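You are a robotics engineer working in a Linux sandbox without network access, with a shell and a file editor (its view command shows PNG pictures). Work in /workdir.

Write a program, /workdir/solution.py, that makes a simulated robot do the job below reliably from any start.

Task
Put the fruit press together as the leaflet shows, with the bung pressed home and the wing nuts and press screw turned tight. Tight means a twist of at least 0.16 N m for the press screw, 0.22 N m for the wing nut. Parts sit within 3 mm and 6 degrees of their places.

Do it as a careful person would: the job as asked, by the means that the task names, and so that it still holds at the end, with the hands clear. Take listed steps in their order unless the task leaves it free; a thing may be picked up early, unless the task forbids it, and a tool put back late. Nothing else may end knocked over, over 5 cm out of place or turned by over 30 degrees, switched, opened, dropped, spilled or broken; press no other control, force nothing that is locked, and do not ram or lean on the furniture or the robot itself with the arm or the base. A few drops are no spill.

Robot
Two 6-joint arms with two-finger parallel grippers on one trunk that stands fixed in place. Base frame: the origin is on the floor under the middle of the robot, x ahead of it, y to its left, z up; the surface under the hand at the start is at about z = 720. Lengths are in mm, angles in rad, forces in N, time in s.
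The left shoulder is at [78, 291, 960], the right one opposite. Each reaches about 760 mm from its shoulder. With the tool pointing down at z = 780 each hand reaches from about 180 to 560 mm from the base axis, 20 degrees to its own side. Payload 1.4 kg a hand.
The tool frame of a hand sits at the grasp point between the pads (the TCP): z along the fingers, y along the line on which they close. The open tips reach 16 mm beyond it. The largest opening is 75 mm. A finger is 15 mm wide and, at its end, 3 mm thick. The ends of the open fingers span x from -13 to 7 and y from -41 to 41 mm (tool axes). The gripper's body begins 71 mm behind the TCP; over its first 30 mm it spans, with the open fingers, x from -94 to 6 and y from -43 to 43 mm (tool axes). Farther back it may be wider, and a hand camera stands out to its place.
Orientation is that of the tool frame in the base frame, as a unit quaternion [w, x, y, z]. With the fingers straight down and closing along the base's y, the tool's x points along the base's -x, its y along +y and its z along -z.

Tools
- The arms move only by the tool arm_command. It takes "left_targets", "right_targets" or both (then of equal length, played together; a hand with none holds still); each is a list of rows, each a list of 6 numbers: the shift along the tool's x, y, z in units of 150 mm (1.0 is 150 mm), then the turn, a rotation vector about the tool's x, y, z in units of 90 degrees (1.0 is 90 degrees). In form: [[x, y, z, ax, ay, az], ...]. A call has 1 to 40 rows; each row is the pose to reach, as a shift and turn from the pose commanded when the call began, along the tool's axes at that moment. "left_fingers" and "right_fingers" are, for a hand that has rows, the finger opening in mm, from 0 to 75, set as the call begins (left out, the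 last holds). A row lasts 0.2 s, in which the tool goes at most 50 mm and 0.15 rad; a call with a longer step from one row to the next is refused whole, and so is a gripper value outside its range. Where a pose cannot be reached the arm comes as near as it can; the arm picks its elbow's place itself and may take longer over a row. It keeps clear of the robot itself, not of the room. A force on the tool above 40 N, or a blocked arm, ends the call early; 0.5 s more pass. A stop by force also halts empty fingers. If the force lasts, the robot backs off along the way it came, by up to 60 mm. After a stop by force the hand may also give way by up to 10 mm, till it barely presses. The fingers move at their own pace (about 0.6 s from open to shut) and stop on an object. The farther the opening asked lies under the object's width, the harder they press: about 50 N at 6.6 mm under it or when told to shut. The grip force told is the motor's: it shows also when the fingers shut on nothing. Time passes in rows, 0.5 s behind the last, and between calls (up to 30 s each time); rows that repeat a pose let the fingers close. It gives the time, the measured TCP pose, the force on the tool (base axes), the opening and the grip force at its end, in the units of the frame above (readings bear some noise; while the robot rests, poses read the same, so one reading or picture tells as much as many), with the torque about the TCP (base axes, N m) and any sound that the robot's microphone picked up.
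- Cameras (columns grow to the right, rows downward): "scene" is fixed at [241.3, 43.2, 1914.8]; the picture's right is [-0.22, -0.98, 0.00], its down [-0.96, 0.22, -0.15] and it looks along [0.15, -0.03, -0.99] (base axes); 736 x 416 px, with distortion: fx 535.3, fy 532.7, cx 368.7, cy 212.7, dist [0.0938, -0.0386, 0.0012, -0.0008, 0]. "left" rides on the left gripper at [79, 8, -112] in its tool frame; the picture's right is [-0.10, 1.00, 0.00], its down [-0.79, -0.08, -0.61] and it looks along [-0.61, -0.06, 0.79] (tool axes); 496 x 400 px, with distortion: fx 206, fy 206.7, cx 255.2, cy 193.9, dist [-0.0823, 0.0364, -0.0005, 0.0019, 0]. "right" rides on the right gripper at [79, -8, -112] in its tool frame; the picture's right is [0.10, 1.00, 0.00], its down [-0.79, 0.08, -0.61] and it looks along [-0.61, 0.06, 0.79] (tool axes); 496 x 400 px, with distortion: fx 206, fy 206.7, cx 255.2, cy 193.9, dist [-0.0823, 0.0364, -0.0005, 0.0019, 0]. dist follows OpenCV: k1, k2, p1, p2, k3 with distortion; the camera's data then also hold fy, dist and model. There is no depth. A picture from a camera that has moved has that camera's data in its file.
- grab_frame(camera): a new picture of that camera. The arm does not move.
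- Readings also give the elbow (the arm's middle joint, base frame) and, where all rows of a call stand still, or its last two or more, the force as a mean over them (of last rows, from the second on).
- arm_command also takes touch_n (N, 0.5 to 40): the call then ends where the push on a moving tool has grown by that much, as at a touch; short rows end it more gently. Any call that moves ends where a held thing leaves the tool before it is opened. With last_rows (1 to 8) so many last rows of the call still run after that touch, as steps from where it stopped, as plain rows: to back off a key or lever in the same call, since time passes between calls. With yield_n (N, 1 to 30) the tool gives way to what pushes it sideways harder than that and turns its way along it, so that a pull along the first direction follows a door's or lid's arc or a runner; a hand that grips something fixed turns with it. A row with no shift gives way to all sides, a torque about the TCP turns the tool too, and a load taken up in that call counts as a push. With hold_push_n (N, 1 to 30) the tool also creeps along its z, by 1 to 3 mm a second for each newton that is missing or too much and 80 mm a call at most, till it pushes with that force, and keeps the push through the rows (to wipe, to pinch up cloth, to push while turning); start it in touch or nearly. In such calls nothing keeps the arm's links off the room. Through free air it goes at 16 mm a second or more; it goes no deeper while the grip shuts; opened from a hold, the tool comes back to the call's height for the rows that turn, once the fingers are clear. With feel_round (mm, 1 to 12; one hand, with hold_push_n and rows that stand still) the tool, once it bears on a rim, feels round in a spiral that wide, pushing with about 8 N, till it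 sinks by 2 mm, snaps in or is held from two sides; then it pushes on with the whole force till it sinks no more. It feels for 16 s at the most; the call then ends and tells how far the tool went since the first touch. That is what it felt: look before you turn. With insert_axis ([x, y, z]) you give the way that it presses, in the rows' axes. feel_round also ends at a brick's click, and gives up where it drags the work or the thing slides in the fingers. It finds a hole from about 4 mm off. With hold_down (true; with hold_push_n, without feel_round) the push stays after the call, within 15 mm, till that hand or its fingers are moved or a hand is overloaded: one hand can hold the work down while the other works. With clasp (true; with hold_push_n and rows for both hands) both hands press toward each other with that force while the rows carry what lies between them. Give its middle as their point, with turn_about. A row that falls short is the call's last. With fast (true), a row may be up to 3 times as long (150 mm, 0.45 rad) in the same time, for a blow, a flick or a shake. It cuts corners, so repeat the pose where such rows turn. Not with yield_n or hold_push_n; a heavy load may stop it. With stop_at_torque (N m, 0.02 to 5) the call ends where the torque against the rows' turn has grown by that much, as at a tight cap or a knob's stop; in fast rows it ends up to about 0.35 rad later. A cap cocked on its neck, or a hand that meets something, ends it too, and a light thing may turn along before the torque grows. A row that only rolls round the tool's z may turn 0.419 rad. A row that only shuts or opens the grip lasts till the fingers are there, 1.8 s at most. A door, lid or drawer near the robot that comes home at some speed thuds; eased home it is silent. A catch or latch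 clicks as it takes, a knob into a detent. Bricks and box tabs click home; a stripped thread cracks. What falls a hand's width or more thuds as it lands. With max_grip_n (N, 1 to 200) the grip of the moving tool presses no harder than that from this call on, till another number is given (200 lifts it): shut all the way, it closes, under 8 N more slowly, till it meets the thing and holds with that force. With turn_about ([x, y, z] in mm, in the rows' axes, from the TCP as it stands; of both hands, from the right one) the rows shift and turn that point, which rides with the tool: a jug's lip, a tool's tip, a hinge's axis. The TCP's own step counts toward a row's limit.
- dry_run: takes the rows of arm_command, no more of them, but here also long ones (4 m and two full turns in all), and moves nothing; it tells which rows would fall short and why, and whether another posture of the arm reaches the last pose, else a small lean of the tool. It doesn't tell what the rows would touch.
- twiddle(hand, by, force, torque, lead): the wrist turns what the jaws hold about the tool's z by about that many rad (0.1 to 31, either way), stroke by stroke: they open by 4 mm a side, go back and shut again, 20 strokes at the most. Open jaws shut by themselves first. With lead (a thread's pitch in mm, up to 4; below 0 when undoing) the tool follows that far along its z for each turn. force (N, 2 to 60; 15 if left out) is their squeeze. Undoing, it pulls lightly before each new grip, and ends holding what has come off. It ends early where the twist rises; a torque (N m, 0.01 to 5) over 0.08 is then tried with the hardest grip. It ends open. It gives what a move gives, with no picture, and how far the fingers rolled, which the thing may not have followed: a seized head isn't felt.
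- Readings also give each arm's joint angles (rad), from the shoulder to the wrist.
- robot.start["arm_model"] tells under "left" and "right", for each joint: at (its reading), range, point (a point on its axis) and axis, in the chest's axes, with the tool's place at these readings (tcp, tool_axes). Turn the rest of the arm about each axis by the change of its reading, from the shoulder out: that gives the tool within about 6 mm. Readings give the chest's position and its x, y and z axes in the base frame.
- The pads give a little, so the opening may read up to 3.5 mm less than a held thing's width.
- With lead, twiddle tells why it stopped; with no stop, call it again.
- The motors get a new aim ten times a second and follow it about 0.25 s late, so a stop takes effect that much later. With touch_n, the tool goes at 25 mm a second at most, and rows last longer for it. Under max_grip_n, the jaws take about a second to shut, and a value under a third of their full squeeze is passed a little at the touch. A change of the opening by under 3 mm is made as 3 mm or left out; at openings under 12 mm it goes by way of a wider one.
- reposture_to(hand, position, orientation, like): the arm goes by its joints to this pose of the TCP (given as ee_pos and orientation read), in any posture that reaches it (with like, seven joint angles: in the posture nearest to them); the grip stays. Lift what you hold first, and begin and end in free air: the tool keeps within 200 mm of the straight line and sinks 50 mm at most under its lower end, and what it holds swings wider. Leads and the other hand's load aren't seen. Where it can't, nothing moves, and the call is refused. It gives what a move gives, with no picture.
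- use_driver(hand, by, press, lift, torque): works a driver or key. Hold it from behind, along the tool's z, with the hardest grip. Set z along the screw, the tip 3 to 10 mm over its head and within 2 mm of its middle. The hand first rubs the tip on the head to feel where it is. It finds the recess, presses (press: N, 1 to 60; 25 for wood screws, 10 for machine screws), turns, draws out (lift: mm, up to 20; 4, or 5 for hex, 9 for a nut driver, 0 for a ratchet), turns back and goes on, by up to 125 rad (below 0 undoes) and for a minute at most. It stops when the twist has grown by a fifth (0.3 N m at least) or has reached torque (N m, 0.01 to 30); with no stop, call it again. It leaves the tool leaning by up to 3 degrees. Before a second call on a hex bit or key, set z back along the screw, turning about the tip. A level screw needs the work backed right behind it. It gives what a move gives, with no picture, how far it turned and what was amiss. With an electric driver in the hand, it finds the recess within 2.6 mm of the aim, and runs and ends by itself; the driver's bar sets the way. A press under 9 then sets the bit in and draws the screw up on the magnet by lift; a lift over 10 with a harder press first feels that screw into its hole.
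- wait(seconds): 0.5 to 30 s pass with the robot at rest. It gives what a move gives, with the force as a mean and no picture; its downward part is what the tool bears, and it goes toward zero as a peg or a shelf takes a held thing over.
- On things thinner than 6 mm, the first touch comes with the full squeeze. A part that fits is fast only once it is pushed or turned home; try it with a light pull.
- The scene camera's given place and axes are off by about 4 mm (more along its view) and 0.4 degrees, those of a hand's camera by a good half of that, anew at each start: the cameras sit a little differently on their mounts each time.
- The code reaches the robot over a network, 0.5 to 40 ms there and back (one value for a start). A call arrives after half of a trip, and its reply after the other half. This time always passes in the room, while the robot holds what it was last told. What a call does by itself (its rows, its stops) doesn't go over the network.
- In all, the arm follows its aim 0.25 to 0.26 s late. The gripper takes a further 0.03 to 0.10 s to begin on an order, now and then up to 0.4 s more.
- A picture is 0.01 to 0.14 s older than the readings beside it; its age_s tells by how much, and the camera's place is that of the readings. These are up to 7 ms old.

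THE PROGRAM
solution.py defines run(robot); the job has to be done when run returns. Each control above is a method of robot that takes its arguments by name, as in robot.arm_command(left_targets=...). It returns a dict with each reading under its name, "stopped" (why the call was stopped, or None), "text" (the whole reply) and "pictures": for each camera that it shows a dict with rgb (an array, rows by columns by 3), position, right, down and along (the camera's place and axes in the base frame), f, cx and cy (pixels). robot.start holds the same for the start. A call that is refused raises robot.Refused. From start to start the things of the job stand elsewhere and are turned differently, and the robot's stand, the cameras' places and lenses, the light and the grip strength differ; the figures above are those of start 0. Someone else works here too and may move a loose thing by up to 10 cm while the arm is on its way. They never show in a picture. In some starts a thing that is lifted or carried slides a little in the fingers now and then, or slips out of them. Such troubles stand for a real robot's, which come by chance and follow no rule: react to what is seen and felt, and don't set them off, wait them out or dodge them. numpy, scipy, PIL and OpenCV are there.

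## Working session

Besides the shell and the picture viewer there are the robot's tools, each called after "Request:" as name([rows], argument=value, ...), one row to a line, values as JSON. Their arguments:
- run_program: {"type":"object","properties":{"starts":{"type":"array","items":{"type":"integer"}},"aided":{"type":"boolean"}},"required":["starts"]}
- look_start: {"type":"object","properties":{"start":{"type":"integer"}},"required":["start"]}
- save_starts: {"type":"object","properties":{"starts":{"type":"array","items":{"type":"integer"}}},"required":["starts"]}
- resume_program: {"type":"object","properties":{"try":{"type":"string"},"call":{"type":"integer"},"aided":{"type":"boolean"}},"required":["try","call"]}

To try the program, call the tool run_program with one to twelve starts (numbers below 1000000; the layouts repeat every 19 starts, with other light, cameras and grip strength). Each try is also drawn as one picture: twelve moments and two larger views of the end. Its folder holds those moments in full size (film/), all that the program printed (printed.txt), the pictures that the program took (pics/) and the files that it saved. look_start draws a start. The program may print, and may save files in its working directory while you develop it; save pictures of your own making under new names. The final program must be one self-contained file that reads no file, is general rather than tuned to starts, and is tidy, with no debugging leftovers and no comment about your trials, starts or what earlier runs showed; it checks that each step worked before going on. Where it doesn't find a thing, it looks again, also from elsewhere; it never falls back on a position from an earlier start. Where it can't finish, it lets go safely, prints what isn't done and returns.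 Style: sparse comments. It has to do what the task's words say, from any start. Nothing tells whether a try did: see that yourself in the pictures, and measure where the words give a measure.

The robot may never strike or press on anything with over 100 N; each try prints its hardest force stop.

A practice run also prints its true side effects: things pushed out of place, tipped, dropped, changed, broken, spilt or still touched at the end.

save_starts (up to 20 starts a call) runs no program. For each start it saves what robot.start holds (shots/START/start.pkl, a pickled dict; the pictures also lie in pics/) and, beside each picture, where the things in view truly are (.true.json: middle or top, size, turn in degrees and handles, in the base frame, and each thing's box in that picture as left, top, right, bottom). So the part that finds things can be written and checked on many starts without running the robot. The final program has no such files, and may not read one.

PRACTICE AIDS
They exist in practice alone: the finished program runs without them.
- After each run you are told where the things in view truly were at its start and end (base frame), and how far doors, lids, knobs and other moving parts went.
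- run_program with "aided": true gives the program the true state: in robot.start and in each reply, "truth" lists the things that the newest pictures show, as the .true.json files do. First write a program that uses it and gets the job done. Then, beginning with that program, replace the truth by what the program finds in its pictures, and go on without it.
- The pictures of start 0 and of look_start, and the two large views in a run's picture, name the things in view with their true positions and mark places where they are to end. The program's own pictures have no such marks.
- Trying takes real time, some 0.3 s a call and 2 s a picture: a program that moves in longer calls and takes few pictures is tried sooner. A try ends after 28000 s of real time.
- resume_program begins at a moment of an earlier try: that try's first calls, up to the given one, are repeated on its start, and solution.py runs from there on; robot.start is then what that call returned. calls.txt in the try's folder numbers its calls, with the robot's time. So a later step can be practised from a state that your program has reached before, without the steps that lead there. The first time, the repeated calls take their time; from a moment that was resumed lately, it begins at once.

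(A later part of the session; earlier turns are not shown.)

```bash
cd /workdir; cat src/h_carry.py
```

```text
# ---------------------------------------------------------------- taking and putting

HOVER, SHUT = 8.0, 1.5
TIP = np.array([2.5, 0, 11.0])


class Carrier(Hands):
    def spot(self, arm, thing):
        """Looks at a thing that is to be taken, and at its neighbours."""
        room, root = self.room, thing.holder or thing
        view = self.look(arm, root)
        hidden = room.hidden(view.eye, carry(thing.pose, thing.part.spots), self.planner.obstacles(thing))
        whole = not thing.part.small or view.inside(view.project(thing.corners), 12).all() and hidden.mean() < 0.5
        if thing.holder:
            room.adjust([view], {thing: spread(0.7, 0.7, 0.5, 1.5, 1.5, 2)}, reaches=(2, 1.5))
            if thing.holder is self.rack and room.agreement([view], thing)[0] < 0.25:
                room.tip(view, thing)
        elif whole and thing in self.nuts:
            room.reconsider(view, thing, 0.25)
        elif whole and thing.part.alike:
            room.refine([view], thing)
        fit, count = room.agreement([view], thing)
        dbg("  spot", thing, fit, count, room.tint([view], thing))
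        dbg_view(room, view)
        place = thing.middle
        for other in room.known():
            if other.holder is None and other not in (self.base, self.leaflet):
                if np.linalg.norm(other.middle - place) < 130 + other.part.size and room.absent(view, other):
                    dbg("  absent", other)
                    other.lose()
        if thing.found and count > 20 and fit < 0.25:
            thing.lose()
        if self.lost():
            raise Failed(f"the {self.lost()[0].part.name} is not where it was")

    def clear_above(self, thing, tool, gap):
        """By how much the tool must rise to have its fingers just above the thing."""
        return float(np.clip(thing.corners[:, 2].max() + 10 - carry(tool, fingertips(gap))[:, 2].min(), 10, 45))

    def grip(self, arm, thing, grasp, width, pinch=False):
        """Goes down on the thing and shuts the fingers; a pinch is gentle, and of any width."""
        rise, opening = Stop(thing.pose).rise, width + (PINCH_SPARE if pinch else SPARE)
        self.trying = arm, thing.pose @ grasp
        self.travel(arm, arm.solve(shift(z=rise) @ thing.pose @ grasp), opening)
        close = self.clear_above(thing, thing.pose @ grasp, opening)
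        for height in (close, 0):
            planned = thing.pose @ grasp
            self.spot(arm, thing)
            goal = thing.pose @ grasp
            cramped = self.planner.crowd_cost(arm, goal[None], np.array([opening]), Stop(thing.pose), [thing], -1.0)
            if cramped[0] >= NO_WAY or np.abs(displacement(planned, goal) * np.repeat([1, 40], 3)).max() > 10:
                self.trying = None
                raise Failed(f"the {thing.part.name} lies otherwise")
            if not height:
                arm.settle(shift(z=close) @ goal, 1.2, TIP)
            arm.line(shift(z=height) @ goal, 20 if height else 8, free=bool(height))
        arm.settle(goal, 1.0, TIP, 2, free=False)
        dbg("  at grasp", arm.miss(goal))
        low = carry(goal, fingertips(opening))[:, 2].min() - thing.corners[:, 2].min()
        if thing.part.slim and low < 5:
            arm.follow(arm.solve(pose(p=np.outer([0.5, 1], -(low + 2) * UP)) @ goal), (TIP, -1.0 * UP), False)
            dbg("  on table", arm.miss(goal), low)
            arm.fingers(0, max_grip_n=12 if pinch else 200)
        error = offset(inv(arm.pose) @ goal) * [1, 0, 1, 0, 1, 0]
        arm.relax(0, max_grip_n=12 if pinch else 200)
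        dbg("  gap", arm.gap, width, arm.miss(goal))
        if arm.gap < SHUT or not pinch and not -5 < arm.gap - width < 2.5:
            arm.fingers(opening)
            raise Failed(f"the {thing.part.name} was missed")
        thing.hand_to(arm, nudge(error) @ inv(grasp))
        arm.cargo, arm.held_gap, arm.held_at, arm.held_as, arm.mishaps = thing, arm.gap, arm.pose, thing.local, 0

    def take(self, arm, thing, grasp, width, pinch=False):
        aside, rise = self.planner.way_out(thing), Stop(thing.pose).rise
        self.grip(arm, thing, grasp, width, pinch)
        if aside.any():
            dbg("  aside", aside)
            arm.line(pose(p=aside) @ arm.pose, 8, free=False)
        arm.line(shift(z=rise) @ arm.pose, 15, free=False)

    def make_way(self, thing, plan):
        """Sets aside a loose part without which the plan can be made. Tells whether there was one."""
        places = {other: other.local for other in self.room.known()
                  if other.holder is None and other.part.holds and other is not thing and other not in self.waiting}
        for other in places:
            other.local = None
        best = plan()
        for other in sorted(places, key=lambda other: -other.part.size) if best else []:
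            other.local = places[other]
            still = plan()
            best, other.local = still or best, other.local if still else None
        blockers = [other for other in places if other.local is None] if best else []
        for other in places:
            other.local = places[other]
        if blockers:
            dbg("MAKE WAY", blockers[0])
            self.waiting.append(thing)
            keep_off = [thing.middle, best[-1].where[:3, 3], self.base.middle]
            self.place(blockers[0], self.planner.set_downs(blockers[0], keep_off))
            self.waiting.pop()
        return bool(blockers)

    def rake(self, thing):
        """Pushes a thing along the table with a stave. It has to be looked for afterwards."""
        staves = sorted((stave for stave in self.staves if stave.holder is self.rack),
                        key=lambda stave: np.linalg.norm(stave.middle - self.base.middle))
        for stave, (start, way) in ((stave, rake) for stave in staves[:4] for rake in self.planner.rakes(thing, stave)[:8]):
            stop, pocket = Stop(inv(self.base.pose) @ start, self.base, 36), Stop(stave.local, self.rack, 25)
            taste = functools.partial(self.planner.way_cost, stop, way)
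            if self.planner.plan(stave, [stop], (), taste):
                break
        else:
            thing.lose()
            raise Failed(f"no way to take the {thing.part.name}")
        dbg("RAKE", start, way)
        arm, stop, goal = self.bring(stave, [stop], (), taste)
        self.lower(arm, goal, stop.entry)
        arm.line(pose(p=way) @ goal, 5, free=False)
        dbg("  raked", arm.miss(pose(p=way) @ goal, arm.foot))
        arm.line(pose(p=stop.rise * UP - 8 * unit(way)) @ arm.pose, 12, free=False)
        thing.put(pose(p=way) @ thing.pose)
        thing.lose()
        self.place(stave, [pocket])

    def shove(self, thing):
        """Takes a thing that can't be taken properly by any hold to a better place."""
        slim, planner = thing.part.slim, self.planner
        stops = planner.set_downs(thing) if slim else planner.roomier(thing)
        plan = thing.part.small and upended(thing.pose) and planner.plan(thing, planner.topplings(thing), rough=True)
        plan = plan or planner.plan(thing, stops, rough=True)
        if plan:
            _, arm, grasp, width, stop = plan
            (self.take if slim else self.grip)(arm, thing, grasp, width, pinch=slim)
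            self.put_down(arm, stop, slim)
        elif not self.make_way(thing, lambda: planner.plan(thing, stops, rough=True)):
            self.rake(thing)
        self.find()

    def put_down(self, arm, stop, lifted=True):
        """Sets down what the hand holds, however it sits in the fingers. It has to be looked for afterwards."""
        thing, goal = arm.cargo, stop.where @ inv(arm.cargo.local)
        if lifted:
            self.travel(arm, arm.solve(shift(z=stop.rise) @ goal))
        arm.line(goal, 10, free=False)
        self.release(arm, stop)
        thing.lose()

    def put_aside(self, arm):
        """Sets down what the hand holds, in the open if it can, else where it was taken."""
        thing = arm.cargo
        taken = arm.held_at @ thing.local
        plan = self.planner.plan(thing, [Stop(place) for place in self.planner.free_places(thing, taken)])
        self.put_down(arm, plan[-1] if plan else Stop(taken))

    def inspect(self, arm, view, knocked):
        """Fits the held thing to the view. It may have slid down in the fingers, or also have swung or turned there."""
        room, thing, best = self.room, arm.cargo, (-1, None)
        down, before = unit(-arm.pose[2, :3] * [1, 0, 1]), thing.local
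        drops = pose(p=np.outer(np.arange(14), down))
        guesses = [(drops @ thing.local, 2.5, 0.8), (drops @ arm.held_as, 2.5, 0.8)]
        if knocked or thing.part.rocks:
            drop, swing = grid(np.arange(-3, 14), span(30, 1.5)).T
            pivot = TIP if thing in self.staves else np.zeros(3)
            guesses.append((pose(ry(swing), pivot + np.outer(drop, down)) @ pose(p=-pivot) @ arm.held_as, 0, 3.8))
        if thing.part.skews:
            drop, skew, x, y = grid(np.arange(0, 8, 1.5), span(5, 0.5), span(3, 1), span(1.5, 0.75)).T
            moves = pose(turn(np.outer(np.radians(skew), down)), np.outer(drop, down) + np.c_[x, y, 0 * x])
            guesses.append((moves @ arm.held_as, 0, 0.8))
        for places, head_start, ay in guesses:
            thing.local = places[0] if head_start else before
            room.choose([view], thing, arm.pose @ places, 1.0, head_start)
            room.adjust([view], {thing: spread_about(arm.pose, thing.pose, x=1.2, y=1, z=1.2, ax=1, ay=ay, az=1)})
            fit, count = room.agreement([view], thing)
            dbg("    guess", offset(thing.local @ inv(arm.held_as)) * np.repeat([1, 57.3], 3), fit, count)
            if fit > 1.15 * best[0] + 3 / (count + 1):
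                best = fit, thing.local
        thing.local = best[1]
        dbg("  in hand", offset(thing.local @ inv(before)) * np.repeat([1, 57.3], 3), best[0], fit, count)
        dbg_view(room, view)
        slid = np.linalg.norm((thing.local - arm.held_as)[:3, 3])
        if thing in self.staves and not knocked and slid > 4 and best[0] < 0.52:
            self.inspect(arm, view, True)

    def sight(self, arm, stop, knocked=False):
        """Looks at the held thing and its place together; gives the tool's pose that puts it there."""
        self.inspect(arm, self.look(arm, stop.on), knocked or arm.mishaps > 0)
        goal = stop.where @ inv(arm.cargo.local)
        cramped = self.planner.crowd_cost(arm, goal[None], np.array([arm.gap]), stop, [arm.cargo], -4.0)[0]
        if cramped >= NO_WAY or arm.margin(arm.solve(shift(z=stop.entry + HOVER) @ goal)) < 0:
            raise Failed(f"the {arm.cargo.part.name} can't be put there as it is held")
        return goal

    def approach(self, arm, stop):
        """Brings the held thing to just above the place where it enters."""
        top, above = shift(z=stop.rise) @ stop.where @ inv(arm.cargo.local), shift(z=stop.entry + HOVER)
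        self.trying = arm, stop.where @ inv(arm.cargo.local)
        self.travel(arm, arm.solve(top if stop.peek is None else pose(p=stop.peek) @ top))
        goal = self.sight(arm, stop)
        if stop.peek is not None or np.linalg.norm(displacement(top, goal)[3:]) > 0.15:
            arm.line(shift(z=stop.rise) @ goal, 12)
        arm.line(above @ goal, 12)
        for _ in range(3 if stop.on else 0):
            goal = self.sight(arm, stop)
            if arm.miss(above @ goal, arm.foot)[2] > HOVER - 2:
                arm.line(shift(z=HOVER + 4) @ arm.pose, 8, free=False)
            dbg("  off", arm.miss(above @ goal, arm.foot))
            near = np.linalg.norm(arm.miss(goal, arm.foot)[:2]) < 4
            arm.settle(above @ goal, 0.7, arm.foot)
            if near:
                break
        dbg("  settled", arm.miss(above @ goal, arm.foot))
        return goal

    def wiggle(self, arm, goal, radius, push=2.0, stretch=1.0):
        """Takes the foot of the held thing round a circle, or an oval along the line of sight, bearing down lightly."""
        circle = at_height(ngon(radius, 8) * [1, stretch], 0) @ rz(heading(goal[:3, 1])).T
        arm.follow(arm.solve(pose(p=np.r_[circle, 0.6 * circle, [[0, 0, 0]]]) @ goal), (arm.foot, -push * UP), False)

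    def lower(self, arm, goal, entry):
        """Lowers the held thing into its place, feeling round where it catches, or at least till it can be let go."""
        radii, drift = [1.2, 2, 2, 3, 3, 4, 2.5, 1.5], np.zeros(3)
        left = -arm.miss(goal, arm.foot)[2]
        if not entry:
            arm.line(goal, 5, free=False)
            return arm.follow(arm.solve(pose(p=np.outer([-2, -4, -6], UP)) @ goal), (arm.foot, -0.5 * UP), False, 2)
        while left > 2.5:
            if np.linalg.norm(arm.miss(goal, arm.foot)[:2]) > 9:
                raise Failed(f"the {arm.cargo.part.name} went astray")
            height = max(left - (HOVER + 10 if left > entry else 20), -2)
            arm.line(pose(p=drift + height * UP) @ goal, 5 if left > entry else 8, free=False)
            left = -arm.miss(goal, arm.foot)[2]
            dbg("  lower", height, arm.miss(goal, arm.foot), arm.force)
            caught = left
            while left > max(height, 0) + 3.2 and left > caught - 4:
                slid = max(carry(arm.pose, arm.held_as[:3, 3])[2] - arm.cargo.pose[2, 3], 0)
                deep = left + slid < entry - max(8, entry / 6)
                if not radii and deep and np.linalg.norm(arm.miss(goal, arm.foot)[:2]) < 5.5:
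                    return
                if not radii:
                    raise Failed(f"the {arm.cargo.part.name} doesn't go in")
                radius, on_rim = radii.pop(0), left > entry - 4
                if on_rim:
                    drift[:2] = np.clip(drift + 0.6 * arm.miss(goal, arm.foot), -6, 6)[:2]
                centre = pose(p=drift + max(left - 4, -2) * UP) @ goal
                self.wiggle(arm, centre, radius, stretch=1.8 if on_rim and radius > 2 else 1)
                left = -arm.miss(goal, arm.foot)[2]
                dbg("  wiggle", arm.miss(goal, arm.foot), arm.force)
            if height < 0 and left < 3.2:
                return
            drift[:] = 0

    def back_out(self, arm, thing):
        """Draws the open fingers out from under the thing, if they are there."""
        hand, back = arm.balls(arm.q, arm.gap)[:-13], -unit(arm.pose[:3, 2] * [1, 1, 0])
        lifts = np.outer(np.arange(0, 40, 3), [0, 0, 1, 0])[:, None]
        for distance in range(0, 60, 3):
            room = self.room.clearance(hand + lifts + np.r_[distance * back, 0], [thing], floor=False).min()
            if room > (7 if distance else -2.5):
                break
        if distance:
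            dbg("  back out", distance)
            arm.line(pose(p=distance * back) @ arm.pose, 6, free=False)

    def release(self, arm, stop, sure=False):
        """Lets go and, unless sure of it, looks whether the thing sits in its seat."""
        thing = arm.cargo
        arm.relax()
        arm.cargo, aside = None, (thing.pose - stop.where)[:3, 3] * [1, 1, 0] * (stop.on is None)
        thing.put(pose(p=aside) @ (stop.where if stop.lands is None else stop.lands), stop.on)
        arm.fingers(arm.gap + stop.spare + 1.5)
        self.back_out(arm, thing)
        top = shift(z=stop.rise) @ arm.pose
        arm.line(shift(z=self.clear_above(thing, arm.pose, arm.gap) + 8) @ arm.pose, 8, free=False)
        if stop.on and not sure:
            self.check(self.look(arm, stop.on), thing, stop.entry)
        arm.line(top, 20, free=False)

    def empty_hands(self, keep=None):
        """Puts back what the hands hold, but for the thing to keep."""
        for arm in self.arms:
            if arm.cargo not in (None, keep):
                self.put_aside(arm)
                self.find()

    def bring(self, thing, goals, middles=(), taste=None):
        """Carries the thing to just above one of the goals, if need be putting it down to take it anew."""
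        self.empty_hands(thing)
        for _ in range(7):
            self.need(thing)
            plan = self.planner.plan(thing, goals, middles, taste)
            if plan is None:
                if thing.holder in self.arms:
                    self.empty_hands()
                elif not self.make_way(thing, lambda: self.planner.plan(thing, goals, middles, taste)):
                    self.shove(thing)
                continue
            _, arm, grasp, width, stop = plan
            if arm.cargo is None:
                self.take(arm, thing, grasp, width)
            goal = self.approach(arm, stop)
            if stop in goals:
                return arm, stop, goal
            self.lower(arm, goal, stop.entry)
            self.release(arm, stop)
        raise Failed(f"the {thing.part.name} can't be taken the right way")

    def place(self, thing, goals, middles=(), taste=None):
        if any(goal.holds(thing) for goal in goals):
            return
        arm, stop, goal = self.bring(thing, goals, middles, taste)
        self.lower(arm, goal, stop.entry)
        self.release(arm, stop)

    def check(self, view, thing, entry):
        """Makes sure that a thing sits in its place, and not above or beside it."""
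        room, seat, results = self.room, thing.pose, []
        for shifts in ([[0, 0, 0]], np.outer(np.arange(5, entry + 12, 1.5), UP)):
            room.choose([view], thing, pose(p=shifts) @ seat, 1.0)
            room.adjust([view], {thing: spread(0.7, 0.7, 1.5, 1.5, 1.5, 1)})
            fit, count = room.agreement([view], *room.family(thing.holder))
            results.append((*room.agreement([view], thing), fit * (count + 3), room.evidence(view, thing), thing.pose))
            dbg("PLACED", thing, offset(inv(seat) @ thing.pose) * np.repeat([1, 57.3], 3), *room.agreement([view], thing))
            thing.put(seat, thing.holder)
        dbg_view(room, view)
        (fit, count, hits, *seated), (high_fit, _, high_hits, *raised) = results
        dbg("  hits", hits, high_hits)
        evidence, where = raised if high_fit > 1.15 * fit + 3 / (count + 1) and high_hits > hits + 1 else seated
        if evidence < (0.6 if thing.part.broad and count > 70 else 0.4):
            thing.lose()
            raise Failed(f"the {thing.part.name} is not in its place")
        if where[2, 3] > seat[2, 3] + 4:
            thing.put(where, thing.holder)
            raise Failed(f"the {thing.part.name} is not seated")

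    def withdraw(self):
        """After a mishap: takes the hands straight up, and puts down what is badly held."""
        for arm in self.arms:
            low = carry(arm.pose, fingertips(arm.gap))[:, 2].min()
            if arm.cargo and arm.gap < SHUT:
                arm.cargo.lose()
                arm.cargo = None
            if not arm.cargo and arm.gap > SHUT and arm.squeeze > 5:
                arm.relax(arm.gap + 12)
            if arm.cargo:
                low = min(low, arm.cargo.corners[:, 2].min())
            if low < ABOVE_ALL - 10:
                arm.line(shift(z=ABOVE_ALL - low) @ arm.pose, 15, free=False)
            arm.mishaps += 1
            if arm.cargo and (abs(arm.gap - arm.held_gap) > 4 or arm.mishaps > 3):
                self.put_aside(arm)

    def attempt(self, step, *details):
        """Does a step; after a mishap, again and by preference in another way."""
        self.planner.shunned = []
        for tries_left in range(19, -1, -1):
            try:
                self.trying, self.waiting = None, []
                self.withdraw()
                self.find()
                return step(*details)
            except Exception as why:
                dbg("FAILED", why, "" if isinstance(why, Failed) else "CRASH " + __import__("traceback").format_exc())
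                self.planner.shunned += [self.trying] if self.trying else []
                for thing in self.room.things:
                    thing.sought = False
                if not tries_left:
                    raise
```

```bash
cd /workdir; cat src/e_vision.py
```

```text
# ---------------------------------------------------------------- pictures

# Brightness, red to green and green to blue, as logarithms against the table: middle and spread.
COLOURS = {
    "steel": ((0.55, -0.145, -0.15), (0.5, 0.06, 0.06)),
    "brown": ((-0.7, 0.22, 0.2), (0.4, 0.09, 0.14)),
    "wood": ((-0.1, 0.17, 0.34), (0.5, 0.08, 0.11)),
    "red": ((-0.4, 0.8, 0.0), (0.9, 0.35, 0.2)),
    "black": ((-0.7, -0.11, -0.12), (0.45, 0.07, 0.07)),
    "brass": ((0.2, 0.06, 0.55), (0.9, 0.09, 0.22)),
    "cream": ((0.85, -0.12, -0.02), (0.35, 0.06, 0.07)),
}
WORK_AREA = (240.0, 770.0, -560.0, 620.0)


def around(point, half):
    return point[0] - half, point[0] + half, point[1] - half, point[1] + half


class View:
    def __init__(self, picture, mount, q, balls):
        self.mount, self.q, self.balls, self.correction = mount, q, balls, mount.correction
        self.pose = self.camera(mount.errors)
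        self.focal = np.array([picture["f"], picture.get("fy", picture["f"])])
        self.centre = np.array([picture["cx"], picture["cy"]], float)
        self.dist = np.array(picture.get("dist", np.zeros(5)), float)
        self.rgb = cv2.GaussianBlur(picture["rgb"].astype(np.float32), (0, 0), 0.6)
        self.root = np.sqrt(self.rgb + 10)
        self.size = np.array(self.rgb.shape[1::-1])
        self.maps = {}

    def camera(self, errors):
        return self.correction @ self.mount.camera(self.q, errors)

    @property
    def eye(self):
        return self.pose[:3, 3]

    def project(self, points):
        local = (points - self.eye) @ self.pose[:3, :3]
        depth = np.maximum(local[..., 2], 1e-3)
        x, y = (np.clip(local[..., i] / depth, -2, 2) for i in (0, 1))
        k1, k2, p1, p2, k3 = self.dist
        r = x * x + y * y
        g = np.maximum(1 + r * (k1 + r * (k2 + r * k3)), 0.7) + 2 * (p1 * y + p2 * x)
        return np.stack([x * g + p2 * r, y * g + p1 * r], -1) * self.focal + self.centre

    def inside(self, uv, border=3):
        return ((uv > border) & (uv < self.size - 1 - border)).all(-1)

    def open_to(self, points):
        """Which points are in the picture and not behind an arm."""
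        clear = self.inside(self.project(points))
        balls = carry(self.pose, self.balls[:, :3]) - self.eye
        clear[clear] = ~pierced(points[clear] - self.eye, balls, self.balls[:, 3]).any(1)
        return clear

    def sample(self, image, uv, method=cv2.INTER_LINEAR):
        uv = uv.astype(np.float32)
        return np.concatenate([cv2.remap(image, uv[i:i + 30000], None, method) for i in range(0, len(uv), 30000)])

    def pixel_size(self, point):
        return np.linalg.norm(point - self.eye) / self.focal[0]

    def table_tone(self):
        table = at_height(grid(np.arange(290, 660, 15), np.arange(-400, 500, 15)), TABLE)
        return np.median(np.log(self.sample(self.rgb, self.project(table[self.open_to(table)])[None])[0] + 8), 0)

    def colour(self, name):
        """How much each pixel looks like the colour, 0 to 1."""
        if "tone" not in self.maps:
            logs = np.log(self.rgb + 8) - self.mount.tone
            self.maps["tone"] = logs @ np.float32([[1 / 3, 1, 0], [1 / 3, -1, 1], [1 / 3, 0, -1]])
        if name not in self.maps:
            middle, width = np.float32(COLOURS[name])
            self.maps[name] = np.exp(-0.25 * (((self.maps["tone"] - middle) / width) ** 2).sum(2) ** 1.5)
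        return self.maps[name]

    def grain(self, blur):
        """The direction of the edge at each pixel, as a vector at twice its angle."""
        if blur not in self.maps:
            gx, gy = (cv2.Sobel(self.root, -1, i, 1 - i) / 8 for i in (1, 0))
            tensor = np.dstack([(gx * gx - gy * gy).sum(2), 2 * (gx * gy).sum(2), (gx * gx + gy * gy).sum(2)])
            tensor /= tensor[..., 2:] + 0.12
            self.maps[blur] = cv2.GaussianBlur(tensor[..., :2], (0, 0), blur)
        return self.maps[blur]

    def normals(self, points, tangents):
        along = unit(self.project(points + 0.5 * tangents) - self.project(points))
        return along[..., ::-1] * [-1, 1]

    def support(self, points, normals, blur):
        """Summed agreement of the picture with each set of edge points."""
        grain = self.sample(self.grain(blur), self.project(points).reshape(-1, points.shape[-2], 2))
        nx, ny = np.moveaxis(normals, -1, 0)
        grain = grain.reshape(points.shape[:-1] + (2,))
        return (grain[..., 0] * (nx * nx - ny * ny) + grain[..., 1] * 2 * nx * ny).sum(-1)

    def match(self, uv, normals, reach):
        """How far along its normal the nearest clear edge lies from each point, and how clear it is."""
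        steps = np.arange(-reach - 1.5, reach + 1.51, 0.5)
        lines = uv[:, None] + normals[:, None] * steps[:, None]
        along = normals[:, None, ::-1] * [1, -1]
        profile = sum(self.sample(self.root, lines + k * along, cv2.INTER_CUBIC) for k in (-1, 0, 1)) / 3
        slope = np.linalg.norm(profile[:, 2:] - profile[:, :-2], axis=2)
        peak = (slope[:, 1:-1] >= slope[:, 2:]) & (slope[:, 1:-1] > slope[:, :-2])
        merit = peak * np.minimum(slope[:, 1:-1], 1.5) * np.exp(-(steps[2:-2] / reach) ** 2)
        i, j = np.arange(len(uv)), merit.argmax(1) + 1
        a, b, c = slope[i, j - 1], slope[i, j], slope[i, j + 1]
        fine = np.clip(0.25 * (a - c) / np.minimum(a - 2 * b + c, -1e-6), -0.5, 0.5)
        return steps[j + 1] + fine, peak.any(1) * np.clip((b - 0.15) / 0.5, 0, 1)


class Room:
    """What stands where, and the fitting of that to pictures."""

    def __init__(self, arms):
        self.arms, self.things, self.area = arms, [], WORK_AREA

    def add(self, part, local=None, holder=None):
        self.things.append(Thing(part, local, holder))
        return self.things[-1]

    def known(self):
        return [thing for thing in self.things if thing.found]

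    def hidden(self, eye, points, things):
        hidden = np.zeros(len(points), bool)
        if things:
            poses = np.array([thing.pose for thing in things])
            middles = carry(poses, [[thing.part.middle] for thing in things])[:, 0]
            near = pierced(points - eye, middles - eye, np.array([thing.part.size for thing in things]))
            for thing, M, rays in zip(things, inv(poses), near.T):
                rays = rays & ~hidden
                if rays.any():
                    hidden[rays] = thing.part.hides(carry(M, eye), carry(M, points[rays]))
        return hidden

    def covered(self, view, points, things=None):
        covered = ~view.open_to(points)
        covered[~covered] = self.hidden(view.eye, points[~covered], self.known() if things is None else things)
        return covered

    def outline(self, view, things):
        """The edge points of things that the view shows, their directions and whose they are."""
        points, tangents, owners = [np.zeros((0, 3))], [np.zeros((0, 3))], [np.zeros(0, int)]
        for k, thing in enumerate(things):
            M = thing.pose
            p, t = thing.part.edges(carry(inv(M), view.eye))
            points.append(carry(M, p))
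            tangents.append(t @ M[:3, :3].T)
            owners.append(np.full(len(p), k))
        points, tangents, owners = np.vstack(points), np.vstack(tangents), np.concatenate(owners)
        shown = ~self.covered(view, points) & (np.abs((unit(points - view.eye) * tangents).sum(1)) < 0.985)
        return points[shown], tangents[shown], owners[shown]

    def family(self, thing):
        return [other for other in self.known() if other.rides(thing)]

    def agreement(self, views, *things):
        """How well the views bear the things out, 0 to 1, and how many edge points they show of them."""
        hits, count = 0.0, 0
        for view in views:
            points, tangents, _ = self.outline(view, things)
            if len(points):
                normals = view.normals(points, tangents)
                gap, weight = view.match(view.project(points), normals, 1.5)
                grain = view.sample(view.grain(0.5), view.project(points)[None])[0]
                lined_up = (grain * np.c_[normals[:, 0] ** 2 - normals[:, 1] ** 2, 2 * normals.prod(1)]).sum(1)
                clear = (weight > 0.05) & (lined_up > 0.5 * np.linalg.norm(grain, axis=1))
                hits += clear @ np.exp(-(gap / 0.9) ** 4)
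                count += len(points)
        return hits / (count + 3), count

    def hues(self, views, thing, spots, screens):
        """For each spot of the thing that the screens leave in sight, how much it has the thing's colour."""
        values, spots = [], carry(thing.pose, spots)
        for view in views if len(spots) else []:
            shown = spots[~self.covered(view, spots, screens)]
            if len(shown):
                values += list(view.sample(view.colour(thing.part.colour), view.project(shown)[None])[0])
        return np.array(values)

    def tint(self, views, thing):
        values = self.hues(views, thing, thing.part.spots, [other for other in self.known() if other is not thing])
        return values.sum() / (len(values) + 1)

    def shade(self, views, point):
        """How bright a small spot is against the surface round it, as a logarithm."""
        probes, ratios = point + at_height(np.r_[ngon(2, 4), ngon(10, 8)], 0), [0.0]
        for view in views:
            if view.open_to(probes).all():
                light = np.log(view.sample(view.rgb, view.project(probes)[None])[0].mean(1) + 8)
                ratios.append(light[:4].mean() - np.median(light[4:]))
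        return np.mean(ratios)

    def adjust(self, views, movers, marks=(), reaches=(3, 2, 1.5), learn=False):
        """Fits the movers (thing: spread) to the views. With marks, things that stay, it fits the cameras too."""
        things = [t for t in self.known() if t in marks or any(t.rides(mover) for mover in movers)]
        cameras = learn or bool(marks)
        mounts = list(dict.fromkeys(view.mount for view in views)) if cameras else []
        bases = {**movers, **{m: np.linalg.cholesky(m.doubt) for m in mounts},
                 **{view: view.mount.jitter for view in views if cameras}}
        ends = np.cumsum([basis.shape[1] for basis in bases.values()])
        slot = {key: slice(end - basis.shape[1], end) for (key, basis), end in zip(bases.items(), ends)}
        x, first = np.zeros(ends[-1]), {thing: thing.pose for thing in movers}
        links = {view: np.zeros((6, len(x))) for view in views}
        given = {view: view.camera(view.mount.errors) for view in views}
        for view in views if cameras else []:
            probes = [view.camera(view.mount.errors + 0.01 * d) for d in bases[view.mount].T]
            links[view][:, slot[view.mount]] = 100 * displacement(given[view], np.array(probes)).T
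            links[view][:, slot[view]] = bases[view]
        if cameras:
            stack = np.vstack([links[view] / np.repeat([1, 0.003], 3)[:, None] for view in views])
            moved = np.concatenate([displacement(given[view], view.pose) / np.repeat([1, 0.003], 3) for view in views])
            x = np.linalg.solve(stack.T @ stack + 1e-3 * np.eye(len(x)), stack.T @ moved)

        def apply():
            for thing, basis in movers.items():
                thing.put(displaced(first[thing], basis @ x[slot[thing]]), thing.holder)
            for view in views if cameras else []:
                errors = view.mount.errors + bases[view.mount] @ x[slot[view.mount]]
                view.pose = displaced(view.camera(errors), bases[view] @ x[slot[view]])

        information = np.eye(len(x))
        for reach in reaches:
            found = {}
            for view in views:
                points, tangents, owners = self.outline(view, things)
                if len(points):
                    uv, normals = view.project(points), view.normals(points, tangents)
                    gap, weight = view.match(uv, normals, reach)
                    local = inv(np.array([t.pose for t in things]))[owners] @ np.c_[points, np.ones(len(uv))][..., None]
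                    found[view] = local, owners, uv + normals * gap[:, None], normals, weight
            for _ in range(2):
                information, pull = np.eye(len(x)), -x
                poses = np.array([thing.pose for thing in things])
                for view, (local, owners, target, normals, weight) in found.items():
                    points = (poses[owners] @ local)[:, :3, 0]
                    uv = view.project(points)
                    gap = ((target - uv) * normals).sum(1)
                    rate = np.stack([((view.project(points + d) - uv) * normals).sum(1) for d in 0.1 * np.eye(3)], 1) * 10
                    J = -np.c_[rate, np.cross(points - view.eye, rate)] @ links[view]
                    for thing, basis in movers.items():
                        own = np.array([t.rides(thing) for t in things])[owners]
                        J[own, slot[thing]] = np.c_[rate, np.cross(points - thing.pose[:3, 3], rate)][own] @ basis
                    w = weight / (1 + (gap / (0.3 * reach)) ** 2) ** 2 / 0.6 ** 2
                    information = information + J.T @ (J * w[:, None])
                    pull = pull + J.T @ (w * gap)
                x = x + np.linalg.solve(information, pull)
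                apply()
        doubt = np.linalg.inv(information)
        for mount in mounts if learn else []:
            mount.errors = mount.errors + bases[mount] @ x[slot[mount]]
            mount.doubt = bases[mount] @ doubt[slot[mount], slot[mount]] @ bases[mount].T

    def swivel(self, view, things, limit):
        """Turns the view's camera, by up to limit degrees, to where it best shows the things."""
        for half, step, blur in ((limit, 0.9, 2.5), (1.0, 0.33, 1.0)):
            points, tangents, _ = self.outline(view, things)
            if len(points) < 30:
                return
            thin = len(points) // 160 + 1
            points, tangents = points[::thin], tangents[::thin]
            spins = turn(np.radians(grid(span(half, step), span(half, step), span(half, 2 * step))) @ view.pose[:3, :3].T)
            scores = view.support((points - view.eye) @ spins + view.eye, view.normals(points, tangents), blur)
            view.pose = pose(spins[scores.argmax()] @ view.pose[:3, :3], view.eye)

    def choose(self, views, thing, poses, blur, head_start=0.0):
        """Puts the thing at the one of these poses that the views bear out best. The first may have a head start."""
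        moves, scores = poses @ inv(thing.pose), np.r_[head_start, np.zeros(len(poses) - 1)]
        for view in views:
            points, tangents, _ = self.outline(view, self.family(thing))
            if len(points) > 5:
                thin = len(points) // 100 + 1
                for i in range(0, len(poses), 1500):
                    M = moves[i:i + 1500]
                    moved = carry(M, points[::thin])
                    normals = view.normals(moved, tangents[::thin] @ np.swapaxes(M[:, :3, :3], 1, 2))
< truncated lines 282-295 >
....solids:
                corners = carry(thing.pose, solid)
                if ((corners - view.eye) @ view.pose[:3, 2]).min() > 20:
                    cv2.fillConvexPoly(mask, cv2.convexHull(np.int32(view.project(corners).round())), 1)
        return mask

    def vacant(self, view):
        """The pixels that show none of the known things."""
        return np.float32(1 - cv2.dilate(self.silhouette(view, self.known()), np.ones((3, 3))))

    def spill(self, view, thing):
        """How much the thing's colour goes on beyond its outline."""
        gaps = cv2.distanceTransform(1 - self.silhouette(view, [thing]), cv2.DIST_L2, 3)
        pixel = view.pixel_size(thing.middle)
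        band = (gaps > 1.5 + 2 / pixel) & (gaps < 3 + 9 / pixel) & (self.vacant(view) > 0)
        return view.colour(thing.part.colour)[band].sum() / (band.sum() + 10)

    def hints(self, views, thing, area, level):
        """Places in the area where the colours suggest the thing, best first, each with a way to lie."""
        (x0, y0), (x1, y1) = np.maximum(area, self.area)[::2], np.minimum(area, self.area)[1::2]
        step = 1.5 if thing.part.small else 3.0
        xs, ys = np.arange(x0, max(x1, x0 + 20), step), np.arange(y0, max(y1, y0 + 20), step)
        places, hints = grid(xs, ys), []
        masks = [self.vacant(view) if level == TABLE else np.ones_like(view.rgb[..., 0]) for view in views]
        for rest, period, faces in thing.part.rests:
            total, weights = 0.0, 5e-2
            for face, (view, mask) in itertools.product(np.atleast_1d(faces), zip(views, masks)):
                points = at_height(places, level + face)
                coarse = points.reshape(len(xs), len(ys), 3)[2::4, 2::4]
                shown = np.float32(view.open_to(coarse.reshape(-1, 3))).reshape(coarse.shape[:2])
                if shown.any():
                    uv = view.project(points).reshape(len(xs), len(ys), 2)
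                    weight = cv2.resize(shown, uv.shape[1::-1]) * view.sample(mask, uv) / view.pixel_size(points.mean(0))
                    total, weights = total + weight * view.sample(view.colour(thing.part.colour), uv), weights + weight
            if np.ndim(total) == 0:
                break
            plan, best = np.float32(total / weights), np.zeros((len(xs), len(ys)), np.float32)
            half = int(thing.part.size / step) + 8
            for yaw in np.arange(0, period or 1, 15):
                mask = np.zeros((2 * half + 1,) * 2, np.uint8)
                for solid in thing.part.solids:
                    corners = carry(pose(rz(yaw)) @ rest, solid)[:, 1::-1] / step + half
                    cv2.fillConvexPoly(mask, cv2.convexHull(np.int32(corners.round())), 1)
                ring = cv2.dilate(mask, np.ones((11, 11))) - cv2.dilate(mask, np.ones((3, 3)))
                best = np.maximum(best, cv2.filter2D(plan, -1, np.float32(mask / mask.sum() - 0.8 * ring / ring.sum())))
            peaks = np.flatnonzero((best == cv2.dilate(best, np.ones((13, 13)))) & (best > 0.06))
            hints += [(best.flat[i], places[i], rest, period) for i in peaks]
        return [hint[1:] for hint in sorted(hints, key=lambda hint: -hint[0])]

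    def try_at(self, views, thing, place, rest, period, level, half):
        """Tries all turns and small shifts of the thing about a place, and leaves it at the best."""
        pixel = min(view.pixel_size(np.r_[place, level]) for view in views)
        step = max(1.5 * pixel, half / 5)
        shifts = at_height(grid(span(half, step), span(half, step)), 0)
        turns = span(15, min(15, np.degrees(1.5 * step / thing.part.size))) if period else np.zeros(1)
        best = (-np.inf,)
        for yaw in np.arange(0, period or 1, 30):
            thing.put(pose(rz(yaw), (*place, level)) @ rest)
            centre, scores, count = np.r_[place, level], 0.0, 15
            for view in views:
                points, tangents, _ = self.outline(view, self.family(thing))
                if len(points):
                    thin = len(points) // 120 + 1
                    spun = (points[::thin] - centre) @ np.swapaxes(rz(turns), 1, 2) + centre
                    normals = view.normals(spun, tangents[::thin] @ np.swapaxes(rz(turns), 1, 2))
                    scores = scores + view.support(spun[:, None] + shifts[:, None], normals[:, None], 1.0)
                    count += spun.shape[1]
            if count > 15 and scores.max() / count > best[0]:
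                i, j = np.unravel_index(scores.argmax(), scores.shape)
                best = scores.max() / count, pose(rz(yaw + turns[i]), centre + shifts[j]) @ rest
        if len(best) > 1:
            thing.put(best[1])

    def merit(self, views, thing):
        fit, count = self.agreement(views, thing)
        colour = self.tint(views, thing) - (2 * self.spill(views[0], thing) if thing.part.slim else 0)
        return fit * np.clip(0.5 + colour / 0.4, 0, 1) * min(1.0, count / 50 if len(views) > 1 else count / 25)

    def evidence(self, view, thing, unseen=1.0):
        """How well edges and colour bear the thing out, if the view shows enough of it."""
        fit, count = self.agreement([view], thing)
        return fit + min(self.tint([view], thing), 0.2) if count > 15 else unseen

    def absent(self, view, thing):
        """Whether the view plainly shows the thing's place without it."""
        others, place = [other for other in self.known() if not other.rides(thing)], thing.local
        if self.covered(view, carry(thing.pose, thing.part.spots), others).mean() > 0.3 or self.tint([view], thing) > 0.08:
            return False
        fit = self.agreement([view], thing)[0]
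        self.adjust([view], {thing: spread(3, 3, 1, az=3)}, reaches=(6, 4, 2))
        fit, thing.local = max(fit, self.agreement([view], thing)[0] - 0.1), place
        return fit < 0.2

    def refine(self, views, thing, reaches=(3, 2, 1.5)):
        """Fits a thing that rests on something level, also in the turns that look alike, and tells how well it fits."""
        freedom = np.c_[spread(4, 4, 0.4, az=8), spread_about(thing.pose, thing.pose, az=5 * thing.part.small)]
        self.adjust(views, {thing: freedom}, reaches=reaches)
        first, floor, results = thing.pose, thing.corners[:, 2].min(), []
        shifts = pose(p=at_height(grid(span(5, 1), span(5, 1)), 0))
        for other in [None] + [np.eye(4)] * thing.part.small + thing.part.alike:
            if other is not None:
                thing.put(first @ other, thing.holder)
                if thing.corners[:, 2].min() < floor - 1:
                    continue
                if thing.part.small:
                    self.choose(views, thing, shifts @ thing.pose, 1.0)
                self.adjust(views, {thing: freedom}, reaches=reaches)
            fit, count = self.agreement(views, thing)
            signs = self.hues(views, thing, thing.part.telltale, self.known()) - 0.3
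            stays = other is None or np.trace(other) > 3.99
            results.append(((fit - 0.3) * count + 8 * signs.sum() + 30 * self.tint(views, thing) + 5 * stays, thing.local))
        dbg("  alike", np.array([result[0] for result in results])) if thing.part.alike else None
        thing.local = max(results, key=lambda result: result[0])[1]
        merit, M = self.merit(views, thing), thing.pose
        if thing.part.pitch and slant(M) > 45 and not upended(M):
            # A nut that has rolled onto one wing is gripped as if it lay level.
            thing.put(M @ pose(rz(-np.degrees(np.arctan(M[2, 0] / M[2, 1])))), thing.holder)
        return merit

    def tip(self, view, thing):
        """Fits a thing that stands in a pocket, and may lean there."""
        leans = turn(np.radians(grid(span(6, 0.6), span(6, 0.6), [0])))
        self.choose([view], thing, thing.pose @ pose(leans), 1.0)
        self.adjust([view], {thing: spread(0.7, 0.7, 0.5, 1.5, 1.5, 2)}, reaches=(2, 1.5))

    def grope(self, views, thing):
        """Fits a thing that may lie askew, on top of something. It stays as it is unless that fits clearly better."""
        rng, first = np.random.default_rng(0), shift(z=4) @ thing.pose
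        results = [(1.2 * self.merit(views, thing), thing.local)]
        for _ in range(4):
            thing.put(first, thing.holder)
            for size, blur in ((1, 3.0), (0.5, 2.0), (0.25, 1.0)):
                moves = rng.normal(0, size, (1500, 6)) @ spread(6, 6, 7, 7, 7, 5)
                self.choose(views, thing, displaced(thing.pose, moves), blur)
            self.adjust(views, {thing: spread(2, 2, 2, 2, 2, 2)}, reaches=(4, 3, 2, 1.5))
            if thing.corners[:, 2].min() > TABLE - 3:
                results.append((self.merit(views, thing), thing.local))
        thing.local = max(results, key=lambda result: result[0])[1]

    def search(self, views, thing, area=WORK_AREA, level=TABLE, least=0.42, shun=(), askew=False):
        """Looks for the thing, unless it is borne out best where it is. If it isn't found, it keeps no place."""
        best, known = (least, None), thing.pose if thing.found else None
        thing.local = thing.holder = None
        taken = self.known()
        hints = [hint for hint in self.hints(views, thing, area, level)
                 if (askew or self.room_at(np.r_[hint[0], level + 5], taken) > 0)
                 and all(np.linalg.norm(hint[0] - place[:2]) > 15 for place in shun)]
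        for hint in [None] * (known is not None) + hints[:3 + 2 * len(thing.part.rests)]:
            if best[0] > 0.62 and (len(thing.part.rests) == 1 or np.linalg.norm(hint[0] - best[1][:2, 3]) > 25):
                continue
            thing.local = None
            near = self.best_views(views, np.r_[hint[0] if hint else known[:2, 3], level + 15], thing.part.size)
            if not near:
                continue
            if hint:
                place, half = hint[0], 6 + thing.part.size / 8
                for wider in (1,) if thing.part.small else (2.2, 1):
                    self.try_at(near, thing, place, *hint[1:], level, wider * half)
                    place = (thing.pose @ inv(hint[1]))[:2, 3]
            else:
                thing.put(known)
            if askew:
                self.grope(near, thing)
            merit = self.refine(near, thing) + (0.03 if hint is None else -0.09 * upended(hint[1]))
            dbg("  try", thing, merit)
            afloat = thing.part.slim and level > TABLE and self.room_at(np.r_[thing.middle[:2], level - 3], taken) >= 0
            sunk = self.room_at(carry(thing.pose, thing.part.spots), taken) <= (-3 if askew else -1.5)
            if merit > best[0] and not afloat and not sunk:
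                best = merit, thing.pose
        thing.local = best[1]
        return thing.found

    def rods(self, views, thing):
        """Poses of a long thing, but for its roll, where the views agree on its colour and nothing else explains that."""
        low, step, shape = np.r_[thing.last_seen[:2] - 200, TABLE], 4, (100, 100, 40)
        cells, votes, voters = low + step * grid(*map(range, shape)), 0.0, 2.0
        alike = [other for other in self.known() if other.part.colour == thing.part.colour]
        for view in views:
            free = np.float32(1 - cv2.dilate(self.silhouette(view, alike), np.ones((5, 5))))
            uv = view.project(cells).reshape(-1, 1000, 2)
            votes = votes + view.sample(free * view.colour(thing.part.colour), uv)
            voters = voters + view.sample(free, uv)
        votes = (votes / voters).reshape(shape)
        middles = cells[np.argsort(-votes, None)[:1500]]
        middles = middles[self.clearance(np.c_[middles, 0 * middles[:, 0]][:, None], self.known()) > 1]
        yaws, slants = grid(np.arange(0, 360, 10), np.arange(0, 91, 7.5)).T
        turns = rz(yaws) @ ry(slants)
        lines = middles[:, None, None] + turns[:, None, :, 2] * (thing.part.halves[2] * span(0.9, 0.225))[:, None]
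        scores = map_coordinates(votes, ((lines - low) / step).T, order=1).mean(0).T
        for _ in range(4 if len(middles) else 0):
            i, j = np.unravel_index(scores.argmax(), scores.shape)
            dbg("  rod", middles[i], yaws[j], slants[j], scores[i, j])
            yield pose(turns[j], middles[i])
            scores[np.linalg.norm(middles - middles[i], axis=1) < 12] = 0

    def trace(self, views, thing, marks):
        """Looks in all the views together for a stave that leans on something or lies on top of it."""
        best, taken = (0.42, None), self.known()
        for rod, roll in itertools.product(self.rods(views, thing), (0, 90, 45, 135)):
            thing.local = None
            near = self.best_views(views, rod[:3, 3], thing.part.size, 4)
            if near and best[0] < 0.62:
                self.adjust(near, {}, marks)
                thing.put(rod @ pose(rz(roll), -thing.part.middle))
                self.grope(near, thing)
                self.adjust(near, {thing: spread(2, 2, 2, 3, 3, 3)}, marks)
                dbg("  traced", thing, thing.middle, self.merit(near, thing))
                merit = self.merit(near, thing)
                if merit > best[0] and self.room_at(carry(thing.pose, thing.part.spots), taken) > -3:
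                    best = merit, thing.pose
        thing.local = best[1]

    def reconsider(self, view, thing, least):
        """Looks for a loose thing anew, in all its ways to lie, where it is taken to be."""
        level, place = thing.corners[:, 2].min(), thing.local
        area, askew = around(thing.middle, 30 + thing.part.size / 2), not thing.part.slim and slant(thing.pose) > 1
        if not self.search([view], thing, area, level if level > TABLE + 8 else TABLE, least, askew=askew):
            thing.local = place
            return False
        return True

    def room_at(self, points, things):
        points = np.atleast_2d(points)
        return self.clearance(np.c_[points, np.zeros(len(points))], things, floor=False)

    def clearance(self, balls, things, cap=40.0, floor=True):
        """The least distance of each set of balls from the things and the table."""
        flat = balls.reshape(-1, 4)
        gaps = np.minimum(flat[:, 2] - flat[:, 3] - TABLE, cap) if floor else np.full(len(flat), cap, float)
        for thing in things:
            reach = thing.part.size + cap + flat[:, 3]
            near = np.flatnonzero(((flat[:, :3] - thing.middle) ** 2).sum(1) < reach ** 2)
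            for frame, (hx, hy, hz, corner, wall) in thing.part.bulk if len(near) else []:
                x, y, z = (np.abs(carry(inv(thing.pose @ frame), flat[near, :3])) - [hx - corner, hy - corner, hz]).T
                side = np.hypot(np.maximum(x, 0), np.maximum(y, 0)) + np.minimum(np.maximum(x, y), 0) - corner
                side = np.maximum(side, -side - wall)
                gap = np.hypot(np.maximum(side, 0), np.maximum(z, 0)) + np.minimum(np.maximum(side, z), 0)
                gaps[near] = np.minimum(gaps[near], gap - flat[near, 3])
        return gaps.reshape(balls.shape[:-1]).min(-1)
```

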